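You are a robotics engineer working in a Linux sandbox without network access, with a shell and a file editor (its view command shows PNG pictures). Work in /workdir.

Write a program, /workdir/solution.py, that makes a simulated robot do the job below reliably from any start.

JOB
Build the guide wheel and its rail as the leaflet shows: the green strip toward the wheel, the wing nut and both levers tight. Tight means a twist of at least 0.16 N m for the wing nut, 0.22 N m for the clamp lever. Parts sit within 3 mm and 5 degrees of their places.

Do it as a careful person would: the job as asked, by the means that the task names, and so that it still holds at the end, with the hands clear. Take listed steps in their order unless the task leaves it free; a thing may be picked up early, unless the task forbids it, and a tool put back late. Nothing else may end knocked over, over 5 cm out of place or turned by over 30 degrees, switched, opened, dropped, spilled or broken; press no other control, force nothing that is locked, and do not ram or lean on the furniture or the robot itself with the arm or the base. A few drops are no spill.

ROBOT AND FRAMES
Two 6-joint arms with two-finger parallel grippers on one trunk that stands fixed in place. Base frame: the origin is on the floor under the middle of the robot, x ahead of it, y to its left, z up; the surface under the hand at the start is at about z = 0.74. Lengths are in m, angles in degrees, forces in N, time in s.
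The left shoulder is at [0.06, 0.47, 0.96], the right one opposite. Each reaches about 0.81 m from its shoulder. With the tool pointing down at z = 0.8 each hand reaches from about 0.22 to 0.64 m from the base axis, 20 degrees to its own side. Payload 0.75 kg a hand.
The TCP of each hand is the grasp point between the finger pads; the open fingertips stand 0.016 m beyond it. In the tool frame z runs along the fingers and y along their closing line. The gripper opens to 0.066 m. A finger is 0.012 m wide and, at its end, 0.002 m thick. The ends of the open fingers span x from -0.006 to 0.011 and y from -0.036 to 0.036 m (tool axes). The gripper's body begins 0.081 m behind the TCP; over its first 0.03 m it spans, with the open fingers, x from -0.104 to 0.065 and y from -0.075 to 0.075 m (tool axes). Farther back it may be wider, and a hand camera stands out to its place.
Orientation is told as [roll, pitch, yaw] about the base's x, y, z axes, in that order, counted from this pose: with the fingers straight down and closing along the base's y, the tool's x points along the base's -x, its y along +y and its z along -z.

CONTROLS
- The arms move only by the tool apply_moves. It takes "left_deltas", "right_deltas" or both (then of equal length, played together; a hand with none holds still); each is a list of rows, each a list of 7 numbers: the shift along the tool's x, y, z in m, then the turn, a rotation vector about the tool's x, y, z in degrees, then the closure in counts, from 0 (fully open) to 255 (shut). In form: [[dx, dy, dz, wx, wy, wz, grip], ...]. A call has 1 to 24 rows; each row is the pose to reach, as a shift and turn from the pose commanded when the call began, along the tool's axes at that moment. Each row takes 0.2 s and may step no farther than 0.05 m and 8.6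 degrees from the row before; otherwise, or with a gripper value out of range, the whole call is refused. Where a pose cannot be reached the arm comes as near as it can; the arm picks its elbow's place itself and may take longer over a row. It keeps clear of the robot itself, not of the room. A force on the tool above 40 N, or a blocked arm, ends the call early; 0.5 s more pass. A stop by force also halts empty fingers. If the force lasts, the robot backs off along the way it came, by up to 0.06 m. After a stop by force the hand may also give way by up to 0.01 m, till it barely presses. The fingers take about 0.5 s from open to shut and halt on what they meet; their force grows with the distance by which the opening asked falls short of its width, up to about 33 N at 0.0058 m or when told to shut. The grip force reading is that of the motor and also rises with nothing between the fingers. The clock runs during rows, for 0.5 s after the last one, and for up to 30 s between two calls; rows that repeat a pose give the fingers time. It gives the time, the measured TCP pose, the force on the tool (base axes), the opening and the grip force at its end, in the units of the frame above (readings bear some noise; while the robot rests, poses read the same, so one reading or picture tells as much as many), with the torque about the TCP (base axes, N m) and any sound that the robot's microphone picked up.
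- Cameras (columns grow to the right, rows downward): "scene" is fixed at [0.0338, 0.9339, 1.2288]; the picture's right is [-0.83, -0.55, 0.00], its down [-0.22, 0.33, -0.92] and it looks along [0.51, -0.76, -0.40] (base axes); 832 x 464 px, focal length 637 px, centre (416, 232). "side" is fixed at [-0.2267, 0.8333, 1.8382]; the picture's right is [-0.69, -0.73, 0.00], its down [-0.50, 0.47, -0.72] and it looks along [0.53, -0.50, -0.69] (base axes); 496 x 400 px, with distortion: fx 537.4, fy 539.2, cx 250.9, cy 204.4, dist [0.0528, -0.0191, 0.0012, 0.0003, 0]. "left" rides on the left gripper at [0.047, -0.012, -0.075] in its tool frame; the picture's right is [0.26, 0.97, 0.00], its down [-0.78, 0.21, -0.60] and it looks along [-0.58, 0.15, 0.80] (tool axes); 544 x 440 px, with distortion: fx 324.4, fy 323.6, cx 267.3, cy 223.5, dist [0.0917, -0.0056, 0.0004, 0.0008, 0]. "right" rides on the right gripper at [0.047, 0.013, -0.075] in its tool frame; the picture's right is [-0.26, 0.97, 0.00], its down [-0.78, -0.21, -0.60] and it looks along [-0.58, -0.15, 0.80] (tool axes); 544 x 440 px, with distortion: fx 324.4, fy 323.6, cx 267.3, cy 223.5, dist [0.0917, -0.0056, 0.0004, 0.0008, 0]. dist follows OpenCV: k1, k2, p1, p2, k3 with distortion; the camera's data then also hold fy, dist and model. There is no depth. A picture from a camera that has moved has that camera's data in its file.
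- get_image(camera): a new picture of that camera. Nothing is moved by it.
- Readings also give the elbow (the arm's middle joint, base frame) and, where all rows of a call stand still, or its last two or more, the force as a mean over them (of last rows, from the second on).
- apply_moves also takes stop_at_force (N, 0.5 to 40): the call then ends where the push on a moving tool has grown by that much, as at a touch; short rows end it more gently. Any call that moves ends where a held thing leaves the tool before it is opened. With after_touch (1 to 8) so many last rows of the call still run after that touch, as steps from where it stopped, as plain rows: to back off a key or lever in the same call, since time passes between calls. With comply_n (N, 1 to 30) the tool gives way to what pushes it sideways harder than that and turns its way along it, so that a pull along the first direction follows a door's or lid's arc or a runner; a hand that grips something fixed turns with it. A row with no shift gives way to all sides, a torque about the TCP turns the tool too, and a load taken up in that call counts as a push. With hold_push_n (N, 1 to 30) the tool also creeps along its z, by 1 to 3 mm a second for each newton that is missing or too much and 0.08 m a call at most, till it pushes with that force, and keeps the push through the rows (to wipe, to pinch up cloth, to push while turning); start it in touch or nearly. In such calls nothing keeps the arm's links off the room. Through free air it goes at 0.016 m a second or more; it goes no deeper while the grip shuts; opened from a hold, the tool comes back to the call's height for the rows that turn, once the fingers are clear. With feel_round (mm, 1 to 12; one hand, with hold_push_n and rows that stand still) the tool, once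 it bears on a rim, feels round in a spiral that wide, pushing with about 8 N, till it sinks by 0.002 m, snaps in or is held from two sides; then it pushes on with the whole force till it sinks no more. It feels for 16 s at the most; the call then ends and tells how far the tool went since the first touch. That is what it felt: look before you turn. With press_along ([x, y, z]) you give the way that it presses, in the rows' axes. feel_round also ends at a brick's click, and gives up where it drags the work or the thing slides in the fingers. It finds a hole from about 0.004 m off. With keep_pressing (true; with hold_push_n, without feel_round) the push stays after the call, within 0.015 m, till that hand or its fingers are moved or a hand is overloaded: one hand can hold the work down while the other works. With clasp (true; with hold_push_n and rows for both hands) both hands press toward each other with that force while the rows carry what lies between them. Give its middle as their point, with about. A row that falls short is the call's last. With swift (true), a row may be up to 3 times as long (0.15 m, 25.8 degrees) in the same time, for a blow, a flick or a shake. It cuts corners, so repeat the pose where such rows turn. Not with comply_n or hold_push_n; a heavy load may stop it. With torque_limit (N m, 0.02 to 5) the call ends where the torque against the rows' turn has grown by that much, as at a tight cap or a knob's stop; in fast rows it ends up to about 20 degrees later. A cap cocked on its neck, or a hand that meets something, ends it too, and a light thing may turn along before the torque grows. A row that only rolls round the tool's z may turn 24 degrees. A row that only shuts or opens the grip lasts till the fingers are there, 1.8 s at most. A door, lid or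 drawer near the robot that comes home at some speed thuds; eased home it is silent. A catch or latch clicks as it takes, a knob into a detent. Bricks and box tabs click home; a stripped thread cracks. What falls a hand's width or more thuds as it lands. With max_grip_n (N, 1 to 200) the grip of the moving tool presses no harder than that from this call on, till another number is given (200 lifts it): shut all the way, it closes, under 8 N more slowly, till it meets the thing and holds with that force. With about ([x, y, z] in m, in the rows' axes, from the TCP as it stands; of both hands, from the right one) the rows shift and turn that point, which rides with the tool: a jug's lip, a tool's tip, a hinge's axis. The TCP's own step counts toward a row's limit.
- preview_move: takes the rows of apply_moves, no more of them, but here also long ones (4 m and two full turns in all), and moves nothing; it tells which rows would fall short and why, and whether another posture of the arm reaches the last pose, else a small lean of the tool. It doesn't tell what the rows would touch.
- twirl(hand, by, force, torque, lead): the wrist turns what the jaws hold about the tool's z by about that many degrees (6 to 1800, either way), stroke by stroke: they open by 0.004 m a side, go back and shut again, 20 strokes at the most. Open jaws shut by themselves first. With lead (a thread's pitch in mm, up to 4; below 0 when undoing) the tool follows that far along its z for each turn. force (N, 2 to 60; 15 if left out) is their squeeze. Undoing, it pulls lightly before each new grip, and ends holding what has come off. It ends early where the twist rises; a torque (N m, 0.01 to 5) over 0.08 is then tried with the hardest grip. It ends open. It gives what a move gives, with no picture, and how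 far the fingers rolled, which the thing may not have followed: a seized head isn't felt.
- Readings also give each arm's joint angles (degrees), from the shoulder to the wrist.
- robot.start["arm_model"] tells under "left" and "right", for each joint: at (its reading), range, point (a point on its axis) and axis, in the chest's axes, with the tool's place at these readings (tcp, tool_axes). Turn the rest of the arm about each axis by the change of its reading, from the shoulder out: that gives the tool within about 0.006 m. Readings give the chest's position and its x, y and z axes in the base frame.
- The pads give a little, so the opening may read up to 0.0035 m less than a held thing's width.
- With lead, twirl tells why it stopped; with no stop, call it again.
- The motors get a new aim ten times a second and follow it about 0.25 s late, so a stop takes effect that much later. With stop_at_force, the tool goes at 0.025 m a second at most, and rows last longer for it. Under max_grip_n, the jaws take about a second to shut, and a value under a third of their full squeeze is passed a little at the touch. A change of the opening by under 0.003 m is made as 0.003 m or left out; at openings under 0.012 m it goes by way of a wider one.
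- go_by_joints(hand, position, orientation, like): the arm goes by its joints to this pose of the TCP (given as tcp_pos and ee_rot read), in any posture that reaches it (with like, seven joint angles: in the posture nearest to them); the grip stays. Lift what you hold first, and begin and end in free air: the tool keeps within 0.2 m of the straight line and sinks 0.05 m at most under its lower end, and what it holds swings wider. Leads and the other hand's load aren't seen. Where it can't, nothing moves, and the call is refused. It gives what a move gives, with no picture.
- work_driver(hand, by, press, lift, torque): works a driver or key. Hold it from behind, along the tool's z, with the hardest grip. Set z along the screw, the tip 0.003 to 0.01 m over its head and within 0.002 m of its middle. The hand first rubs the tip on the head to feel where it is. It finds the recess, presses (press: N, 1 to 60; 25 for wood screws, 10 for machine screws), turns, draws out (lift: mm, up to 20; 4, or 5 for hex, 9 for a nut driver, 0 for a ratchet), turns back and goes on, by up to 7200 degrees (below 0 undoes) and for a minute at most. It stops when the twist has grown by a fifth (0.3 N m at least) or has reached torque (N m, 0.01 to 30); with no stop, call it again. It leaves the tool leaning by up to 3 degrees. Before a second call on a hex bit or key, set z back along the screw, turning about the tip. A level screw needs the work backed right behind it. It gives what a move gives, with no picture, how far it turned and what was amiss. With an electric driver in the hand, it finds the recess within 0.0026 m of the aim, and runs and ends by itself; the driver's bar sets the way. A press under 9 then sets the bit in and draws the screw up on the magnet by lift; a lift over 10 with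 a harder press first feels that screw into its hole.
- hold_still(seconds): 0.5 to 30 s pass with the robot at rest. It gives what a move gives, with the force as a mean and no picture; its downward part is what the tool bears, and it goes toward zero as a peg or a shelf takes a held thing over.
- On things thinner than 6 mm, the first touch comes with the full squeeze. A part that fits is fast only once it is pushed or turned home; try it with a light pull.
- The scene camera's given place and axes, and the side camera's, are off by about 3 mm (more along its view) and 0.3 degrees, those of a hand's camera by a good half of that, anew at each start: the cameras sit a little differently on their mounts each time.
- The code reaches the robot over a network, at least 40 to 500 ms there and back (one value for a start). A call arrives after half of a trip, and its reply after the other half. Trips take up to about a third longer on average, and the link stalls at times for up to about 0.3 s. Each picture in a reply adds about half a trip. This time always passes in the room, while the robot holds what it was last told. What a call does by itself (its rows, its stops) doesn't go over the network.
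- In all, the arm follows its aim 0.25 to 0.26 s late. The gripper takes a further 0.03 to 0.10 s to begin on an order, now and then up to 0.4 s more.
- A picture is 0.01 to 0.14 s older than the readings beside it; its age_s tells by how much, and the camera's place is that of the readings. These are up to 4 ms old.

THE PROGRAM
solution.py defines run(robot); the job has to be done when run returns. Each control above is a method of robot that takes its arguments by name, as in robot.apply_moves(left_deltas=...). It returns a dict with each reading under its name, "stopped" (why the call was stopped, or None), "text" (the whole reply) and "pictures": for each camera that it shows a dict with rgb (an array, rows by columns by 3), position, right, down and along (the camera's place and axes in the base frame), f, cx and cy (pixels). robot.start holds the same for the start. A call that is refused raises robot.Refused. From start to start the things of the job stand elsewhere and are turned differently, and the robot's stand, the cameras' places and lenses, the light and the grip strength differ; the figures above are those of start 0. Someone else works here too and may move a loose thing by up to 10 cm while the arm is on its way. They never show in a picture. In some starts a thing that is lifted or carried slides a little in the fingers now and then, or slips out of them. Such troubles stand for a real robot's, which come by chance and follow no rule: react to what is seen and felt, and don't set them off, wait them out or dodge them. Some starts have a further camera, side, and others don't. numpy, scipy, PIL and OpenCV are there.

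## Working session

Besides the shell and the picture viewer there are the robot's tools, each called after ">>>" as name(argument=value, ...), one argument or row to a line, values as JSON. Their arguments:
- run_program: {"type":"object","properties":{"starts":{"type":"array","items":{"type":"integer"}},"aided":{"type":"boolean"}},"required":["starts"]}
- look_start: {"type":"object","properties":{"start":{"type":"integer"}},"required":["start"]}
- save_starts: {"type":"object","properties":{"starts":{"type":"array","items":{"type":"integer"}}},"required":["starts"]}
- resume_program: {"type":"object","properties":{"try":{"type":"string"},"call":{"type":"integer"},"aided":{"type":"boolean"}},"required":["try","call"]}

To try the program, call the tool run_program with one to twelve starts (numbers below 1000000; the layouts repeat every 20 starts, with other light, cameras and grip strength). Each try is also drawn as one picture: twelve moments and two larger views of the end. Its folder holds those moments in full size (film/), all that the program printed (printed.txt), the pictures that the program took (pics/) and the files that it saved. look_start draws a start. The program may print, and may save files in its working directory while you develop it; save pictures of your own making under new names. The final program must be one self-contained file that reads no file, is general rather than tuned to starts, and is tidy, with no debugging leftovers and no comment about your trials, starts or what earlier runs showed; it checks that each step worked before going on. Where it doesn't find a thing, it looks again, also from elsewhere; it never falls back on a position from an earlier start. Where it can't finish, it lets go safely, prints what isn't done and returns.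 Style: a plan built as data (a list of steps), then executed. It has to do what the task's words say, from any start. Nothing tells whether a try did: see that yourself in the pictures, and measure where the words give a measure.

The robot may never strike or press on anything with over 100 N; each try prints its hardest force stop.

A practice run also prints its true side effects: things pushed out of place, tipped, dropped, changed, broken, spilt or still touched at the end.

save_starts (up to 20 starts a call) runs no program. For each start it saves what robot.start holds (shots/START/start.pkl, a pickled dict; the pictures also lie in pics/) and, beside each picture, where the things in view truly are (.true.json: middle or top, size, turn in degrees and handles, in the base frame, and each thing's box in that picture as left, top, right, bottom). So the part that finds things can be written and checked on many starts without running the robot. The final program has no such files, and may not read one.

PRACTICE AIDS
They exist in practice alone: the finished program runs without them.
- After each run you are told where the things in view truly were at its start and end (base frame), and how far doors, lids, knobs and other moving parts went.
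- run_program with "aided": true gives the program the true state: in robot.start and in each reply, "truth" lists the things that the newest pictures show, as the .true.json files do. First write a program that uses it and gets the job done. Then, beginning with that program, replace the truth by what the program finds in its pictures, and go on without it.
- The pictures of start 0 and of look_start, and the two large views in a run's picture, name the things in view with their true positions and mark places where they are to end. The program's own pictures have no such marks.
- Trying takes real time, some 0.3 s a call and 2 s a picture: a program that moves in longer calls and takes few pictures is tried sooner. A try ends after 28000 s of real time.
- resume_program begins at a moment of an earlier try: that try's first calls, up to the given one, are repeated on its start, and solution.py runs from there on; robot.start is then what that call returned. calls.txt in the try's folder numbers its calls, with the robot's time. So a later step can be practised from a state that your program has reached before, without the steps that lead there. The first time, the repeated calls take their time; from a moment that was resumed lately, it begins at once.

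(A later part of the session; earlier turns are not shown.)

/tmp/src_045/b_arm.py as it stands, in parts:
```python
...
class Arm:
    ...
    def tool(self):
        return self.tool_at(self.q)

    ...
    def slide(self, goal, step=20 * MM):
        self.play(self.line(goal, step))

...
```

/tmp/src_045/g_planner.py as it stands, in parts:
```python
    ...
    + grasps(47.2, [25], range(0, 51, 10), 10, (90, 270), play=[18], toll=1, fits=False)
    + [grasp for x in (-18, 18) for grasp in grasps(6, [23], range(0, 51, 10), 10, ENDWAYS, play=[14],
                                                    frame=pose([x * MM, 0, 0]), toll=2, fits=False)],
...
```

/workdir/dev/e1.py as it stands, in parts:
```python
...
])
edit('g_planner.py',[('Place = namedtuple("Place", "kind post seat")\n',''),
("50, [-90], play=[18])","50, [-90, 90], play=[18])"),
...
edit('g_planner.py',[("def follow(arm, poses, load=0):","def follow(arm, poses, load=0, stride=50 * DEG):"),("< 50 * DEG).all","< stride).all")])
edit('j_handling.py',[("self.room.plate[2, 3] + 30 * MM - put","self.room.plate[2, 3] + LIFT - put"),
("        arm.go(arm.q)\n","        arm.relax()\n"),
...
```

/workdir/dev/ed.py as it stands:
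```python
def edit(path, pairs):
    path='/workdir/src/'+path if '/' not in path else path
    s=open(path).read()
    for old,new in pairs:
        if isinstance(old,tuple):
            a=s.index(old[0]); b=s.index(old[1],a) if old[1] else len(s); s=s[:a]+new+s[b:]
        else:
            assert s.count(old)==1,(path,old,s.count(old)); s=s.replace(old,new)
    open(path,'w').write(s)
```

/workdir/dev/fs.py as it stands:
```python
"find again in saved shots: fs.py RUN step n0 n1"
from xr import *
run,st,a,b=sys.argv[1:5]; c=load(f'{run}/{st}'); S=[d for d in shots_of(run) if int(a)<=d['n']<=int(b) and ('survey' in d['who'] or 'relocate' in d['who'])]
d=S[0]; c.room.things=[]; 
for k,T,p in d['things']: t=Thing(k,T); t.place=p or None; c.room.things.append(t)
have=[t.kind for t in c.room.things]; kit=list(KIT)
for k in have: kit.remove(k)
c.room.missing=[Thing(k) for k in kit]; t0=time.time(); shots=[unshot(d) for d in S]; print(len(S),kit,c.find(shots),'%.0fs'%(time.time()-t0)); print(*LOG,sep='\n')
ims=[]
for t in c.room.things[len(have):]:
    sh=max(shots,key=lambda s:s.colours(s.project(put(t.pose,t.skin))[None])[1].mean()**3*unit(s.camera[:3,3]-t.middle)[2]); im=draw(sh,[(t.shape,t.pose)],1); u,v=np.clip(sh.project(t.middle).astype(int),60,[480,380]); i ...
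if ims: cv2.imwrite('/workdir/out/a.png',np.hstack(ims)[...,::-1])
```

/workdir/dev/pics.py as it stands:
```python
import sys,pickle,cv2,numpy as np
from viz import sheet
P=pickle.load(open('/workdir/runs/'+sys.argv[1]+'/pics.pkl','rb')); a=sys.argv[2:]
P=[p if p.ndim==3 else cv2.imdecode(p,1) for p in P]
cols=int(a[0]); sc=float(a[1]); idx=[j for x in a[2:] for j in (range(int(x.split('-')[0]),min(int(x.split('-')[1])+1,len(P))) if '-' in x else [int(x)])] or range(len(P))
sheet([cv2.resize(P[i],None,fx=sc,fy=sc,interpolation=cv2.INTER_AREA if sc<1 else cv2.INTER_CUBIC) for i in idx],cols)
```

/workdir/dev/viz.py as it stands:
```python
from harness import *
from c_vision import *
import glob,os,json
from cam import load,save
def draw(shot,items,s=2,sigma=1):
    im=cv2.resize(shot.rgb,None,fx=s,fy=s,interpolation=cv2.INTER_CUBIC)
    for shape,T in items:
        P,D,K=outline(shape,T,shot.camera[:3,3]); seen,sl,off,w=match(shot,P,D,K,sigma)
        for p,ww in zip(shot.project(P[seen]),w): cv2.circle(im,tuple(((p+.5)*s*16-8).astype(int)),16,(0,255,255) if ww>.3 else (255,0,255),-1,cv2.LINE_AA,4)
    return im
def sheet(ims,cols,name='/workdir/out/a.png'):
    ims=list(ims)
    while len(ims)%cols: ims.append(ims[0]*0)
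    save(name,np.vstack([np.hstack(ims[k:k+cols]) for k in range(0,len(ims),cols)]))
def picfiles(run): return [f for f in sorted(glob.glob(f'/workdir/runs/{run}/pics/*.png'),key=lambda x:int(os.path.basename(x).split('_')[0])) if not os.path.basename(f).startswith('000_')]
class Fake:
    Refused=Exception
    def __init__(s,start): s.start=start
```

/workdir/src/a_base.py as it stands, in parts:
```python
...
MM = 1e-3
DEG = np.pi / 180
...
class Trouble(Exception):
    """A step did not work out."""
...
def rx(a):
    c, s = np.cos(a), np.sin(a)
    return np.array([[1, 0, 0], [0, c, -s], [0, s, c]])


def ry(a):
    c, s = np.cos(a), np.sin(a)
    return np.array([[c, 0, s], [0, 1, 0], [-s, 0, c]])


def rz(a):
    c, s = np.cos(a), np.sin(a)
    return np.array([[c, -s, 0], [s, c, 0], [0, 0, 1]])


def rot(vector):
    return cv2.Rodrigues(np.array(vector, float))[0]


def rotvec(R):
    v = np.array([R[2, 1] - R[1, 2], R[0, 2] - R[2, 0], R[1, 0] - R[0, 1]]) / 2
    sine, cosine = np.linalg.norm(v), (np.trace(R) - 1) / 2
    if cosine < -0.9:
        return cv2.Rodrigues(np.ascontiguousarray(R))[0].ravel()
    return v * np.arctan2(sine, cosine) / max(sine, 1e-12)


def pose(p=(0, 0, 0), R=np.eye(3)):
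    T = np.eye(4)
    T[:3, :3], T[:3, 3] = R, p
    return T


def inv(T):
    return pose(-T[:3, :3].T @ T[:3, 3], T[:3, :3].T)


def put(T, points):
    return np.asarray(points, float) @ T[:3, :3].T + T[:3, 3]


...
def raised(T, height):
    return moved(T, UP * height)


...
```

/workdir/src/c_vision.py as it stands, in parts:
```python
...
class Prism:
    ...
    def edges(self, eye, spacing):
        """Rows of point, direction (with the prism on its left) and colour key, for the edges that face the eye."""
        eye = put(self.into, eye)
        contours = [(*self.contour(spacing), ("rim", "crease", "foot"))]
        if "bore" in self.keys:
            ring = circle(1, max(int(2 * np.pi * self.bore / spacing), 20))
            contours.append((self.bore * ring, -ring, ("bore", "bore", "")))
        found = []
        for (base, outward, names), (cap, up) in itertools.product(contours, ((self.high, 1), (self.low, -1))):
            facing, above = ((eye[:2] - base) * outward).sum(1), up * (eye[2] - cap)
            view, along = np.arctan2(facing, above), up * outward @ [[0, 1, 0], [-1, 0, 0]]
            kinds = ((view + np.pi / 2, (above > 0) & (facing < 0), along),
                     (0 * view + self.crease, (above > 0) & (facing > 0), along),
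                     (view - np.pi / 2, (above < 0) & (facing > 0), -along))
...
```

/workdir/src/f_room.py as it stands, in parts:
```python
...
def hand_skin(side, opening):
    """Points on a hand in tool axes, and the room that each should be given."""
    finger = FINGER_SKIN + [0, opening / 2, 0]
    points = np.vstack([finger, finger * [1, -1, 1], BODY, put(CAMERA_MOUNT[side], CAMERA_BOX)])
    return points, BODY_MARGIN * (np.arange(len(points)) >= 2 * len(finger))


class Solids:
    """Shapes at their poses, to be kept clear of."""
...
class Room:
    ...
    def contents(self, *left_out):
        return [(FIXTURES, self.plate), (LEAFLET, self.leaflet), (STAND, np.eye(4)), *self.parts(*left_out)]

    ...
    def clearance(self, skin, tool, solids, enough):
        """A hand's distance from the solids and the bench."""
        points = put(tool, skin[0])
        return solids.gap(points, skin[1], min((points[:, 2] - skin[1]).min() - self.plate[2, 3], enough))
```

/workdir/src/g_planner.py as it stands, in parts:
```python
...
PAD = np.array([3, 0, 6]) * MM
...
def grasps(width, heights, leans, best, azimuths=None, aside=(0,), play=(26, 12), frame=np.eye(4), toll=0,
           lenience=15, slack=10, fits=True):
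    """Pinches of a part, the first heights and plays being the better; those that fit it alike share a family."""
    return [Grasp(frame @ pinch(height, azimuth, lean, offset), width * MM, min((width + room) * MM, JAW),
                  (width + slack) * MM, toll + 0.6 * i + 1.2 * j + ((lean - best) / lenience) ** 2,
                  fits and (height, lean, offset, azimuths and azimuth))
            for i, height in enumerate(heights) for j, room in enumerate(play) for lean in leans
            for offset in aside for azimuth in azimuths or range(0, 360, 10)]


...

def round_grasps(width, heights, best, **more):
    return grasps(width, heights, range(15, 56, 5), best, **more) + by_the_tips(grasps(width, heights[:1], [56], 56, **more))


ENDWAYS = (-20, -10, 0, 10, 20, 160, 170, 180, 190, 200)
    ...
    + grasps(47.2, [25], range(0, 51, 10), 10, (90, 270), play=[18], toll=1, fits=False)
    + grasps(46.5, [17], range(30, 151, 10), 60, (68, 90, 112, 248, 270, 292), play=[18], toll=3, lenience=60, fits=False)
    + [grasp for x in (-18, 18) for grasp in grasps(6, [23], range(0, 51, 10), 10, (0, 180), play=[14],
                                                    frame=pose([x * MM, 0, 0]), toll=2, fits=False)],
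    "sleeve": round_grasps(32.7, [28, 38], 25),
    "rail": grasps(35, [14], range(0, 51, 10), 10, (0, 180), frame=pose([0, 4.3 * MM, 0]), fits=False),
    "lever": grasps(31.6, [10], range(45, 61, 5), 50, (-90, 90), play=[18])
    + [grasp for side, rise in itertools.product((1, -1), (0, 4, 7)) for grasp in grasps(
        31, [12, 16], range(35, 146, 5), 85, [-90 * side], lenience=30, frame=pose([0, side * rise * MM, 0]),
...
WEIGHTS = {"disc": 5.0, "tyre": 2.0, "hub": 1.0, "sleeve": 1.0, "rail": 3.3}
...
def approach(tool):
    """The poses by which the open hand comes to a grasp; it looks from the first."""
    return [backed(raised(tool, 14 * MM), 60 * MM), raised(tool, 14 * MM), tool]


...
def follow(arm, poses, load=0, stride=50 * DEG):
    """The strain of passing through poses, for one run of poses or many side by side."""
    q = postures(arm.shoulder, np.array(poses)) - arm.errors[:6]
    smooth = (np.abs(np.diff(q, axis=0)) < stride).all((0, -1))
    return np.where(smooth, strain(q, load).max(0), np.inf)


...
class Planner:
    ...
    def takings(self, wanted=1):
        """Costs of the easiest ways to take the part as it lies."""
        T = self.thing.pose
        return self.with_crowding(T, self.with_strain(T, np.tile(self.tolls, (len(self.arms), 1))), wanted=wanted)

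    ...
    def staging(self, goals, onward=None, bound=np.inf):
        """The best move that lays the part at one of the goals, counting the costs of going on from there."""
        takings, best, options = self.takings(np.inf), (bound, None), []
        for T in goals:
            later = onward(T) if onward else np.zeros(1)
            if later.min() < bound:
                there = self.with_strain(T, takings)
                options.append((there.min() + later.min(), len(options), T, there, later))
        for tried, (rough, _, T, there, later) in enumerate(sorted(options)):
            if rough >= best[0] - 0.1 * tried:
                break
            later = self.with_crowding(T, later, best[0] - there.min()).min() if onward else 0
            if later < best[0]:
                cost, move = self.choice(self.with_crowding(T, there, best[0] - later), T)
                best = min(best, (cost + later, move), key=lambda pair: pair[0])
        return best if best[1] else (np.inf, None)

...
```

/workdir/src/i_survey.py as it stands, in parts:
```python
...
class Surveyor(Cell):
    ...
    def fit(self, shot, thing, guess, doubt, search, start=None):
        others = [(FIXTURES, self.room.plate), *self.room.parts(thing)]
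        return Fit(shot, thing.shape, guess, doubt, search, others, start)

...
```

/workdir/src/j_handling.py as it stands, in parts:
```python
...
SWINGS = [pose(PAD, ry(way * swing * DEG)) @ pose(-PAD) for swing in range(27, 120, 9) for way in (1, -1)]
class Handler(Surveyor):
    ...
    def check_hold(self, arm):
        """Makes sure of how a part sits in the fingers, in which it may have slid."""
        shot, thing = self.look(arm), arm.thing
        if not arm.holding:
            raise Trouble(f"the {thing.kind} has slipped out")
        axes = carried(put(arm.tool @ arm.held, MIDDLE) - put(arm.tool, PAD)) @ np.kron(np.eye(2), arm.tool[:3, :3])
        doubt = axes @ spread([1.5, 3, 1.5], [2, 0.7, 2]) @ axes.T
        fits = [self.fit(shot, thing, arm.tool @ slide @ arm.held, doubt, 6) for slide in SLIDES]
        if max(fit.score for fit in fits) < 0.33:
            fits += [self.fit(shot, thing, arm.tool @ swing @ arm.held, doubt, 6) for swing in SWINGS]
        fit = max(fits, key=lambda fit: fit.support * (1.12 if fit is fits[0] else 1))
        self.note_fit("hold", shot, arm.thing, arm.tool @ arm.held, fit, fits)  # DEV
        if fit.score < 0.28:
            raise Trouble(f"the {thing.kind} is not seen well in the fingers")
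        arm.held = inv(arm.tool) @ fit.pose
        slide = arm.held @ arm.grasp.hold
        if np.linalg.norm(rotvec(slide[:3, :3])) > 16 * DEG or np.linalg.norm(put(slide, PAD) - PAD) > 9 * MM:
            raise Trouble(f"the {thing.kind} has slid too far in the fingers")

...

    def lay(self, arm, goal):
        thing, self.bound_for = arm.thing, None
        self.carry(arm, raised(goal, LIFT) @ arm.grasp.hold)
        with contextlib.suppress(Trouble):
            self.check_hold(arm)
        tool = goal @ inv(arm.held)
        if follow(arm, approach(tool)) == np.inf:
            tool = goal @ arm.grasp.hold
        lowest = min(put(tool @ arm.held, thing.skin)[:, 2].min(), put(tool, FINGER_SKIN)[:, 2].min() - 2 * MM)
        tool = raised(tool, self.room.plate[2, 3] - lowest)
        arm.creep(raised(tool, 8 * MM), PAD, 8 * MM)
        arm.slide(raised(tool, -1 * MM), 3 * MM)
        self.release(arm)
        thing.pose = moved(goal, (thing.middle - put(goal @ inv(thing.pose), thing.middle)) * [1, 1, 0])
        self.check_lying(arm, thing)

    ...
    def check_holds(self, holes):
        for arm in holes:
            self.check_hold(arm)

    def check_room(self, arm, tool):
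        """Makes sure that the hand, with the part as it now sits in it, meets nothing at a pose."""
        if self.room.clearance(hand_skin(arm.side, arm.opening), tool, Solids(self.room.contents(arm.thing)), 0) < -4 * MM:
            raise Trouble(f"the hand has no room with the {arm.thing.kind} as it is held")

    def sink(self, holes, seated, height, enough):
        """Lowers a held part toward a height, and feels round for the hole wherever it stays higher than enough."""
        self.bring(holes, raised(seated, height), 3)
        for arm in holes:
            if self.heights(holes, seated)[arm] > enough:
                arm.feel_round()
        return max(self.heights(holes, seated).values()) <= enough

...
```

View /workdir/out/a.png

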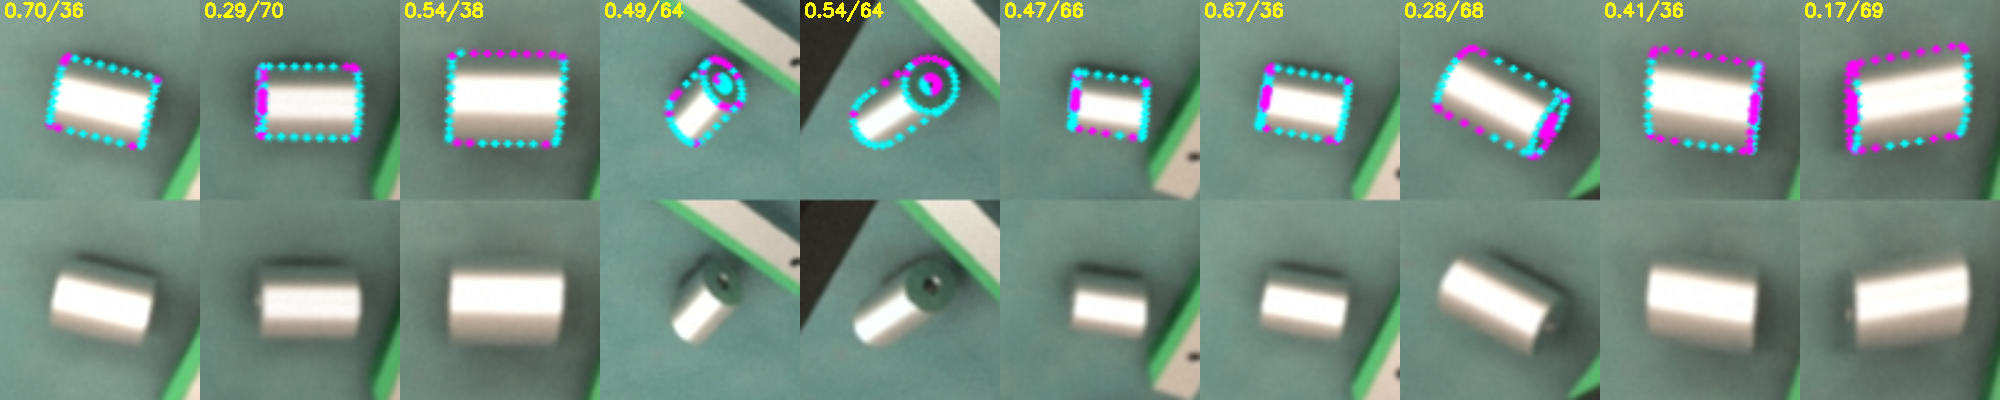

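```bash
cd /workdir/dev; python3 - <<'EOF'
from ed import edit
edit('c_vision.py',[('''        if "bore" in self.keys:
''','''        if "bore" in self.keys and max(eye[2] - self.high, self.low - eye[2]) > 0.2 * np.hypot(*eye[:2]):
''')])
EOF
python3 fs.py 045_start33 s11 890 904; python3 fs.py 045_start33 s11 905 990 | grep sleeve;  python3 fs.py 045_start33 s11 1180 1270 | grep sleeve; export OPENBLAS_NUM_THREADS=1; (python3 pt.py 0 1 2 3 4 5 6 7 8 9 > /tmp/pt_a.txt 2>&1 & python3 pt.py 10 11 12 13 14 15 16 17 18 19 > /tmp/pt_b.txt 2>&1; wait); sed 's/ ^[0-9]*\/-\?[0-9]*//g' /tmp/pt_a.txt /tmp/pt_b.txt
```

```text
3 ['sleeve'] True 1s
   find sleeve 0.52*0.19 [ 501. -312.  739.] yaw 0 tilt 0
   find sleeve 0.74*0.50 [ 506. -286.  755.] yaw 0 tilt 89
   find sleeve 0.52*0.03 [ 327. -514.  755.] yaw 163 tilt 89
21 ['rail', 'lever', 'lever', 'sleeve', 'sleeve'] True 12s
   find sleeve 0.86*0.67 [ 305. -479.  739.] yaw 0 tilt 0
   find sleeve 0.47*0.15 [ 502. -302.  739.] yaw 0 tilt 0
   find sleeve 0.72*0.37 [ 512. -286.  755.] yaw 3 tilt 86
   find sleeve 0.34*0.07 [ 814. -669.  755.] yaw 64 tilt 92
   find sleeve 0.29*0.12 [ 737. -691.  756.] yaw 121 tilt 88
21 ['rail', 'lever', 'lever', 'sleeve'] True 10s
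   find sleeve 0.45*0.12 [ 502. -302.  739.] yaw 1 tilt 0
   find sleeve 0.73*0.38 [ 512. -283.  755.] yaw 2 tilt 96
   find sleeve 0.28*0.08 [801. 659. 755.] yaw 122 tilt 90
   find sleeve 0.28*0.13 [ 813. -675.  755.] yaw 59 tilt 89
0 bus 0.6 r35 | | dis 0.5 l29 | tyr -0.9 l35 | hub 0.1 l25 | bea 1.0 r35 | spa 0.7 l19 | nut 0.5 l19 | | sle 5.5 r19 sle>(-14,-20) sle 2.7 l40 | sle 1.2 r40 | r10 rai>(-14,0) roll 8 | lev 6.5 r8 lev>(-14,-8) lev 3.3 l35 crank r46 d10 | lev 6.3 r35 crank r43 d10 | 33s
1 bus 0.5 r29 | | dis 1.5 l35 | tyr 3.6 l45 | hub 0.5 l29 | bea 0.5 r25 | spa 0.5 l29 | nut 1.2 l29 | r45 lev>(5,-48) | sle 3.0 r25 sle>(-11,4) sle 0.3 l29 | sle 0.3 r29 | r10 rai>(-14,0) roll 3 | lev 6.9 r12 lev>(-14,0) lev 3.5 l35 crank r43 d10 | lev 3.5 r35 crank r43 d10 | 36s
2 bus 0.3 r29 | r29 tyr>(5,-42) | dis 0.4 l19 | tyr -0.5 r35 | hub 0.1 l25 | bea 0.3 l25 | spa 0.4 l19 | nut 0.6 l14 | | sle 3.0 r19 sle>(-11,-8) sle 0.0 l25 | sle 0.5 r25 | r10 rai>(-14,0) roll 0 | lev 6.9 r8 lev>(-11,-20) lev 3.9 l40 JOINTS crank r46 d10 | lev 3.1 r35 crank r43 d10 | 45s
3 bus 0.6 r29 | r10 rai>(5,-48) | dis 1.6 l40 | tyr -0.7 l40 | hub 0.2 r29 | bea 0.2 r25 | spa 1.1 l35 | nut 1.0 l29 | | sle 0.3 l25 | sle 0.5 r25 | r10 rai>(-14,0) roll 0 | lev 5.9 r8 JOINTS lev>(-14,8) lev 2.9 l35 crank r43 d10 | lev 3.4 r35 JOINTS crank r46 d10 | 32s
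4 bus 0.4 r29 | | dis 2.0 l40 | tyr -0.7 l35 | hub 0.5 l35 | bea 0.6 r25 | spa 1.4 l35 | nut 1.9 l35 | | sle 0.5 r29 | sle 0.5 r19 | r10 rai>(-14,0) roll 0 | lev 4.6 r40 crank r43 d10 | lev 2.4 r35 crank r46 d10 | 19s
5 bus 0.5 r29 | | dis 0.5 l29 | tyr -0.8 l35 | hub 0.0 l25 | bea 0.3 r19 | spa 0.4 l19 | nut 0.3 l19 | | sle 2.9 r19 sle>(-11,-4) sle 0.1 l25 | sle 3.9 r45 | r10 rai>(-14,0) roll 0 | lev 7.1 r12 lev>(-14,8) lev 3.1 l35 crank r43 d10 | lev 3.5 r35 crank r43 d10 | 38s
6 bus 0.5 r29 | | dis 0.4 l25 | tyr -0.5 l35 | hub 0.0 l25 | bea 0.6 r25 | spa 0.7 l19 | nut 0.3 l14 | r8 lev>(-4,-42) r25 JOINTS lev>(-14,-48) | sle 2.8 r19 sle>(-11,-4) sle 0.1 l25 | sle 0.3 r19 | r10 rai>(-14,0) roll 0 | lev 5.7 r6 lev>(-14,8) lev 2.7 l35 crank r46 d10 | lev 2.4 r35 crank r46 d10 | 45s
7 bus 0.5 r29 | | dis 0.5 l25 | tyr -0.5 l35 | hub 0.0 l25 | bea 0.2 r19 | spa 0.6 l19 | nut 0.3 l19 | | sle 0.0 l25 | sle 0.3 r19 | r10 rai>(-14,0) roll 0 | lev 6.6 r8 lev>(-11,-20) lev 3.7 l35 crank r46 d10 | lev 2.7 r35 crank r43 d10 | 23s
8 bus 0.6 r29 | | dis 7.7 l54 | tyr 3.2 l50 | hub 2.8 l19 hub>(-11,20) hub 0.0 r25 | bea 0.6 r25 | spa 0.3 r25 | nut 3.2 l14 nut>(-14,16) nut 0.2 r19 | r25 lev>(-4,-48) | sle 8.6 r25 sle>(-14,20) sle 6.1 l50 | sle 0.4 r25 | r10 rai>(-14,0) roll 19 | lev 6.7 r8 lev>(-14,8) lev 3.9 l40 crank r40 d-5 | lev 2.9 r35 crank r43 d10 | 43s
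9 bus 0.6 r29 | | dis 0.5 l25 | tyr -0.7 l35 | hub 0.1 l19 | bea 0.2 r19 | spa 0.8 l19 | nut 1.0 l14 | r8 lev>(-4,-36) | sle 2.8 r25 sle>(-11,-4) sle 0.1 l25 | sle 0.5 r25 | r10 rai>(-14,0) roll 0 | lev 5.7 r6 lev>(-14,8) lev 2.7 l35 crank r46 d10 | lev 2.9 r35 JOINTS crank r46 d10 | 32s
10 bus 0.5 r29 | r29 tyr>(5,-30) | dis 0.5 l29 | tyr -0.5 r35 | hub 0.0 l25 | bea 0.6 r25 | spa 0.3 l25 | nut 0.7 l19 | | sle 3.0 r19 sle>(-11,-4) sle 0.1 l25 | sle 2.9 r45 | r10 rai>(-14,0) roll 0 | lev 6.8 r12 lev>(-14,8) lev 3.1 l35 crank r43 d10 | lev 3.4 r35 JOINTS crank r43 d10 | 40s
11 bus 0.2 l29 | r10 rai>(-4,-36) | dis 0.7 l29 | tyr -0.8 l35 | hub 0.0 l25 | bea 0.4 r19 | spa 0.6 l19 | nut 0.9 l25 | | sle 2.9 r40 | sle 0.5 r25 | r10 rai>(-14,0) roll 0 | lev 7.3 r40 JOINTS crank r43 d10 | lev 5.3 r8 lev>(-4,-30) lev 2.4 r35 crank r46 d10 | 23s
12 bus 0.4 r29 | | dis 0.5 l25 | tyr -0.4 l35 | hub 0.5 l25 | bea 0.5 r19 | spa 0.6 l19 | nut 0.3 l19 | | sle 2.6 r19 sle>(-11,-8) sle 0.0 l25 | sle 0.1 r29 | r10 rai>(-14,0) roll 0 | lev 6.4 r8 lev>(-11,-20) lev 3.5 l35 crank r46 d10 | lev 6.1 r8 lev>(-4,-36) lev 2.7 r35 crank r46 d10 | 40s
13 bus 0.7 r29 | | dis 0.4 l25 | tyr -0.5 l35 | hub 0.1 l25 | bea 0.4 r19 | spa 0.8 l19 | nut 3.1 l40 | r5 lev>(5,-42) | sle 2.9 r19 sle>(-11,-4) sle 0.1 l25 | sle 0.5 r25 | r10 rai>(-14,0) roll 0 | lev 5.8 r6 lev>(-14,8) lev 2.6 l35 crank r46 d10 | lev 6.9 r5 lev>(-4,-30) lev 2.4 r35 crank r46 d10 | 45s
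14 bus 0.9 r40 | | dis 0.4 l19 | tyr -0.5 l35 | hub 0.0 l25 | bea 0.8 r35 | spa 0.5 l19 | nut 0.4 l14 | r8 lev>(-4,-48) | sle 2.6 r25 sle>(-11,-8) sle 0.0 l25 | sle 0.8 r35 | r19 rai>(-14,0) roll 0 | lev 6.2 r8 lev>(-14,-20) lev 3.3 l35 crank r46 d10 | lev 9.1 r12 lev>(-11,-36) lev 5.4 r40 crank r43 d10 | 52s
15 bus 0.5 r29 | | dis 0.4 l19 | tyr -0.6 l35 | hub 0.2 l19 | bea 0.1 r25 | spa 0.3 l25 | nut 3.9 l10 nut>(-14,-8) nut 0.2 l19 | !!!! the lever cannot be laid aside 12s
16 bus 0.1 l29 | | dis 1.5 l40 | tyr -0.7 l35 | hub 0.5 l29 | bea 0.7 r25 | spa 0.8 l29 | nut 1.2 l29 | | sle 3.1 r19 sle>(-14,0) sle 0.2 l29 | sle 0.5 r25 | r10 rai>(-14,0) roll 0 | lev 6.1 r6 JOINTS lev>(-14,8) lev 2.9 l35 crank r43 d10 | lev 4.1 r35 JOINTS crank r46 d10 | 46s
17 bus 0.8 r40 | | dis 0.3 l19 | tyr -0.5 l35 | hub 0.0 l25 | bea 0.2 l29 | spa 0.7 l19 | nut 0.5 l14 | r8 lev>(-11,-42) | sle 2.6 r19 sle>(-11,-8) sle 0.0 l25 | sle 0.4 r25 | r10 rai>(-14,0) roll 0 | lev 5.9 r12 lev>(-11,-16) lev 2.9 l35 crank r46 d10 | lev 3.2 r35 crank r43 d10 | 43s
18 bus 0.4 r29 | | dis 0.5 l29 | tyr -0.8 l35 | hub 0.0 l25 | bea 0.3 l29 | spa 0.3 l19 | nut 0.5 l19 | !!!! the lever cannot be laid aside 6s
19 bus 0.6 r29 | r19 spa>(5,-48) | dis 3.2 l45 | tyr -0.9 l40 | hub 1.2 l40 | bea 0.5 r19 | spa 0.3 r19 | nut 2.7 l40 | | sle 4.3 r19 sle>(-11,-4) sle 1.6 l40 | sle 0.2 r19 | r10 rai>(-14,0) roll 10 | lev 10.9 r8 lev>(-14,8) lev 7.8 l40 crank r43 d7 | lev inf !!!! there is no way to move the lever 32s
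```

```bash
cd /workdir/dev; python3 - <<'EOF'
from ed import edit
edit('g_planner.py',[
('''def round_grasps''','''def either_way(pinches):
    """Pinches, and the same with the hand turned half round."""
    return pinches + [grasp._replace(hold=grasp.hold @ pose(PAD, rz(np.pi)) @ pose(-PAD)) for grasp in pinches]


def round_grasps'''),
('''    + grasps(46.5, [17], range(30, 151, 10), 60, (68, 90, 112, 248, 270, 292), play=[18], toll=3, lenience=60, fits=False)
''','''    + either_way(grasps(46.5, [17], range(30, 151, 10), 60, (-68, -90, -112), play=[18], toll=3, lenience=60, fits=False))
'''),
('''for grasp in grasps(
        31, [12, 16], range(35, 146, 5), 85, [-90 * side], lenience=30, frame=pose([0, side * rise * MM, 0]),
        toll=rise / 4, fits=False)]''','''for grasp in either_way(grasps(
        31, [12, 16], range(35, 146, 5), 85, [-90 * side], lenience=30, frame=pose([0, side * rise * MM, 0]),
        toll=rise / 4, fits=False))]'''),
])
EOF
export OPENBLAS_NUM_THREADS=1; (python3 pt.py 15 19 3 > /tmp/pt_a.txt 2>&1 & python3 pt.py 18 14 16 > /tmp/pt_b.txt 2>&1; wait); sed 's/ ^[0-9]*\/-\?[0-9]*//g' /tmp/pt_a.txt /tmp/pt_b.txt; cat q15.py
```

```text
15 bus 0.5 r29 | | dis 0.4 l19 | tyr -0.6 l35 | hub 0.2 l19 | bea 0.1 r25 | spa 0.3 l25 | nut 3.9 l10 nut>(-14,-8) nut 0.2 l19 | !!!! the lever cannot be laid aside 9s
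19 bus 0.6 r29 | r19 spa>(5,-48) | dis 3.2 l45 | tyr -0.9 l40 | hub 1.2 l40 | bea 0.5 r19 | spa 0.3 r19 | nut 2.7 l40 | | sle 4.3 r19 sle>(-11,-4) sle 1.6 l40 | sle 0.2 r19 | r10 rai>(-14,0) roll 10 | lev 10.9 r8 lev>(-14,8) lev 7.8 l40 crank r43 d7 | lev 16.2 r55 lev>(-14,-16) lev 2.9 r35 crank r46 d10 | 31s
3 bus 0.6 r29 | r10 rai>(5,-48) | dis 1.6 l40 | tyr -0.7 l40 | hub 0.2 r29 | bea 0.2 r25 | spa 1.1 l35 | nut 1.0 l29 | | sle 0.3 l25 | sle 0.5 r25 | r10 rai>(-14,0) roll 0 | lev 5.9 r8 JOINTS lev>(-14,8) lev 2.9 l35 crank r43 d10 | lev 3.4 r35 JOINTS crank r46 d10 | 23s
18 bus 0.4 r29 | | dis 0.5 l29 | tyr -0.8 l35 | hub 0.0 l25 | bea 0.3 l29 | spa 0.3 l19 | nut 0.5 l19 | !!!! the lever cannot be laid aside 5s
14 bus 0.9 r40 | | dis 0.4 l19 | tyr -0.5 l35 | hub 0.0 l25 | bea 0.8 r35 | spa 0.5 l19 | nut 0.4 l14 | r8 lev>(-4,-48) | sle 2.6 r25 sle>(-11,-8) sle 0.0 l25 | sle 0.8 r35 | r19 rai>(-14,0) roll 0 | lev 6.2 r8 lev>(-14,-20) lev 3.3 l35 crank r46 d10 | lev 9.1 r12 lev>(-11,-36) lev 5.4 r40 crank r43 d10 | 39s
16 bus 0.1 l29 | | dis 1.5 l40 | tyr -0.7 l35 | hub 0.5 l29 | bea 0.7 r25 | spa 0.8 l29 | nut 1.2 l29 | | sle 3.1 r19 sle>(-14,0) sle 0.2 l29 | sle 0.5 r25 | r10 rai>(-14,0) roll 0 | lev 6.1 r6 JOINTS lev>(-14,8) lev 2.9 l35 crank r43 d10 | lev 4.1 r35 JOINTS crank r46 d10 | 34s
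from pt import *
c=world(int(sys.argv[1])); room=c.room
lev=max(room.loose('lever'),key=lambda t:t.pose[2,3]); print(lev.pose[:3,3],yaw_of(lev.pose)/DEG, 'leaflet',room.leaflet[:3,3],yaw_of(room.leaflet)/DEG)
P=Planner(room,c.arms,lev,room.loose()); T=lev.pose
costs=P.with_strain(T,np.tile(P.tolls,(2,1)))
names=['plate','boss','axle','axle2','studL','studR']
out=[]
for a,row in zip(P.arms,costs):
    for j in np.flatnonzero(np.isfinite(row)):
        g=P.grasps[j]; skin=hand_skin(a.side,g.opening); worst=[]
        for n,s in [*[(n,Solids([([p],room.plate)])) for n,p in zip(names,FIXTURES)],('leaf',Solids([(LEAFLET,room.leaflet)])),('self',Solids([(lev.shape,T)]))]:
            worst.append((min(room.clearance(skin,raised(t,3*MM),s,.006) for t in approach(T@g.hold)),n))
        out.append((min(worst)[0],a.side,j,row[j],g.width,g.opening,[(round(w*1e3,1),n) for w,n in sorted(worst)[:2]],np.degrees(np.arccos(-(T@g.hold)[2,2]))))
out.sort(key=lambda o:-o[0])
print(len(out))
for o in out[:25]: print(o[1:3],'cost %.1f w %.0f o %.0f'%(o[3],o[4]*1e3,o[5]*1e3),[(float(a),b) for a,b in o[6]],'lean %.0f'%o[7])
```

```bash
cd /workdir; python3 dev/pics.py 045_start33 4 0.8 50 51 52 53; cp out/a.png out/b.png; python3 dev/pics.py 045_start26 4 0.8 92 93 94 95; python3 -c "
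import cv2,numpy as np
a=cv2.imread('/workdir/out/a.png');b=cv2.imread('/workdir/out/b.png');cv2.imwrite('/workdir/out/a.png',np.vstack([b,a]))"
```

```text
(no output)
```

View /workdir/out/a.png

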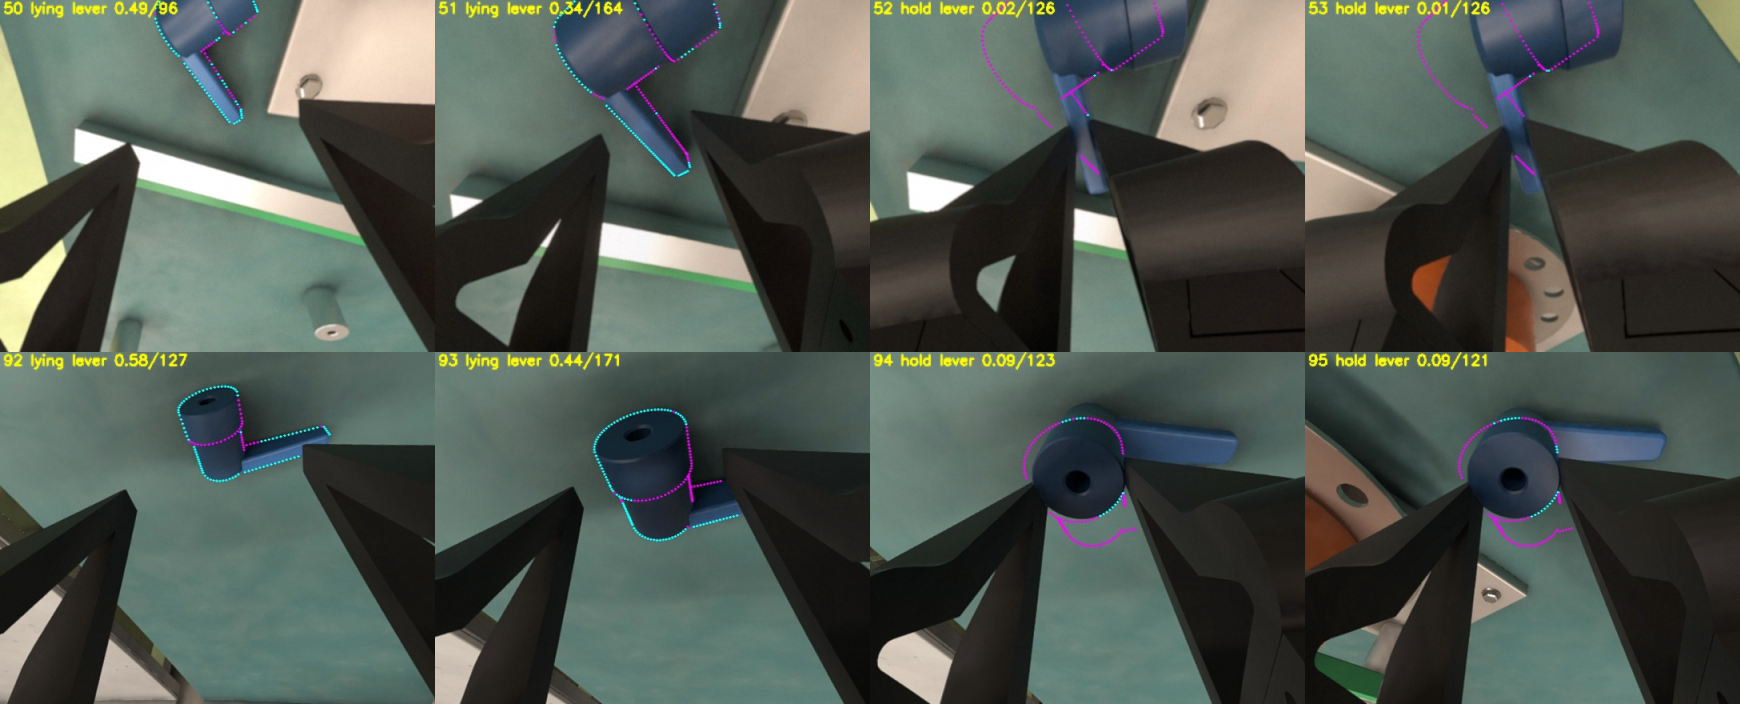

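```bash
cd /workdir/dev; python3 - <<'EOF'
from ed import edit
edit('g_planner.py',[
(('''    + [grasp for side, rise in itertools''','''}
WEIGHTS'''),'''    + [grasp for side, rise, skew in itertools.product((1, -1), (0, 4, 7), (0, -10, 10, -20, 20))
       for grasp in either_way(grasps(30.5 + abs(skew) / 4, [-6, -2, 4], range(35, 146, 10), 85, [-90 * side], lenience=30,
                                      frame=pose([0, side * rise * MM, 16 * MM], ry(skew * DEG)), fits=False,
                                      toll=rise / 4 + abs(skew) / 8))]
    + [grasp for side in (1, -1) for grasp in grasps(
        9, [5, 9], range(0, 56, 5), 10, ENDWAYS, frame=pose([0.032, 0, 0.0385], rx(-side * np.pi / 2)), toll=2, fits=False)],
'''),
("10, (0, 180), play=[14],","10, ENDWAYS, play=[14],"),
("self.takings(np.inf)","self.takings(300)"),
("0.6 * i + 1.2 * j","0.6 * i ** 2 + 1.2 * j"),
])
edit('j_handling.py',[
("""            fits += [self.fit(shot, thing, arm.tool @ swing @ arm.held, doubt, 6) for swing in SWINGS]
""","""            turns = [pose(PAD, rot(arm.tool[2, :3] * turn * DEG)) @ pose(-PAD) for turn in range(-21, 22, 6)]
            fits += [self.fit(shot, thing, arm.tool @ slide @ arm.held, doubt, 6) for slide in SWINGS + turns]
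"""),
("""        if np.linalg.norm(rotvec(slide[:3, :3])) > 16 * DEG or np.linalg.norm(put(slide, PAD) - PAD) > 9 * MM:
""","""        allowed = (16 if arm.grasp.family else 28) * DEG
        if np.linalg.norm(rotvec(slide[:3, :3])) > allowed or np.linalg.norm(put(slide, PAD) - PAD) > 9 * MM:
"""),
("""        if follow(arm, approach(tool)) == np.inf:
""","""        if follow(arm, approach(tool)) == np.inf or not self.has_room(arm, tool):
"""),
("""            for arm in holes:
                self.check_room(arm, raised(seated, tip - 5 * MM) @ inv(arm.held))
""","""            if not all(self.has_room(arm, raised(seated, tip - 5 * MM) @ inv(arm.held)) for arm in holes):
                raise Trouble("the hand has no room with the part as it is held")
"""),
(("    def check_room","    def sink"),""),
("""    def lay(self, arm, goal):""",'''    def has_room(self, arm, tool):
        return self.room.clearance(hand_skin(arm.side, arm.opening), tool, Solids(self.room.contents(arm.thing)), 0) > -4 * MM

    def lay(self, arm, goal):'''),
])
EOF
export OPENBLAS_NUM_THREADS=1; (python3 pt.py 15 19 3 > /tmp/pt_a.txt 2>&1 & python3 pt.py 18 14 16 > /tmp/pt_b.txt 2>&1; wait); sed 's/ ^[0-9]*\/-\?[0-9]*//g' /tmp/pt_a.txt /tmp/pt_b.txt
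```

```text
15 bus 0.5 r29 | | dis 0.4 l19 | tyr -0.6 l35 | hub 0.2 l19 | bea 0.1 r25 | spa 0.3 l25 | nut 3.9 l10 nut>(-14,-8) nut 0.2 l19 | r39 lev>(-11,-42) | sle 0.1 l19 JOINTS | sle 0.4 r25 | r10 rai>(-14,0) roll 0 | lev 5.9 r12 lev>(-11,-16) lev 2.9 l35 crank r46 d10 | lev 2.7 r35 crank r43 d10 | 28s
19 bus 0.6 r29 | r19 spa>(5,-48) | dis 3.2 l45 | tyr -0.9 l40 | hub 1.2 l40 | bea 0.5 r19 | spa 0.3 r19 | nut 2.7 l40 | | sle 4.3 r19 sle>(-11,-4) sle 1.6 l40 | sle 0.2 r19 | r10 rai>(-14,0) roll 10 | lev 10.9 r6 JOINTS lev>(-14,8) lev 7.8 l40 crank r43 d7 | lev 20.9 r50 lev>(-11,-24) lev 2.9 r35 crank r46 d10 | 32s
3 bus 0.6 r29 | r10 rai>(5,-48) | dis 1.6 l40 | tyr -0.7 l40 | hub 0.2 r29 | bea 0.2 r25 | spa 1.1 l35 | nut 1.0 l29 | | sle 0.3 l25 | sle 0.5 r25 | r10 rai>(-14,0) roll 0 | lev 6.0 r6 lev>(-14,8) lev 2.9 l35 crank r43 d10 | lev 3.4 r35 JOINTS crank r46 d10 | 25s
18 bus 0.4 r29 | r46 lev>(-4,-48) | dis 0.5 l29 | tyr -0.8 l35 | hub 0.0 l25 | bea 0.3 l29 | spa 0.3 l19 | nut 0.5 l19 | r12 lev>(-11,-36) | sle 0.0 l25 | sle 0.2 r29 | r10 rai>(-14,0) roll 0 | lev 6.3 r30 lev>(-11,12) lev 2.7 l35 crank r43 d10 | lev 2.8 r35 crank r43 d10 | 26s
14 bus 0.9 r40 | | dis 0.4 l19 | tyr -0.5 l35 | hub 0.0 l25 | bea 0.8 r35 | spa 0.5 l19 | nut 0.4 l14 | r12 lev>(-4,-48) | sle 2.6 r25 sle>(-11,-8) sle 0.0 l25 | sle 0.8 r35 | r19 rai>(-14,0) roll 0 | lev 6.2 r12 lev>(-14,-20) lev 3.3 l35 crank r46 d10 | lev 8.9 r12 lev>(-11,-36) lev 5.4 r40 crank r43 d10 | 40s
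16 bus 0.1 l29 | | dis 1.5 l40 | tyr -0.7 l35 | hub 0.5 l29 | bea 0.7 r25 | spa 0.8 l29 | nut 1.2 l29 | | sle 3.1 r19 sle>(-14,0) sle 0.2 l29 | sle 0.5 r25 | r10 rai>(-14,0) roll 0 | lev 6.1 r6 JOINTS lev>(-14,8) lev 2.9 l35 crank r43 d10 | lev 4.1 r35 JOINTS crank r46 d10 | 34s
```

```bash
cd /workdir; ls; wc -l src/*; cat solution.py | head -20; ls runs | tail -20
```

```text
dev
out
pics
runs
shots
solution.py
src
start0
      0 src/__pycache__
    204 src/a_base.py
    277 src/b_arm.py
    216 src/c_vision.py
    130 src/d_calibration.py
     39 src/e_parts.py
    138 src/f_room.py
    214 src/g_planner.py
     96 src/h_cell.py
    195 src/i_survey.py
    263 src/j_handling.py
    137 src/k_rail.py
    148 src/l_screws.py
    112 src/m_job.py
   2169 total
"""Builds the guide wheel and its rail with two arms, guided by the hand cameras."""
import contextlib
import functools
import itertools
from collections import namedtuple

import cv2
import numpy as np

MM = 1e-3
DEG = np.pi / 180
UP = np.array([0.0, 0.0, 1.0])
HANDS = ("left", "right")


class Trouble(Exception):
    """A step did not work out."""


class Halt(Trouble):
042_start5
042_start7
042_start8
042_start9
043_start15
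044_start1
044_start8
045_start20
045_start22
045_start26
045_start27
045_start30
045_start31
045_start33
045_start34
045_start35
045_start36
045_start37
045_start39
046_start36wc: src/__pycache__: Is a directory
```

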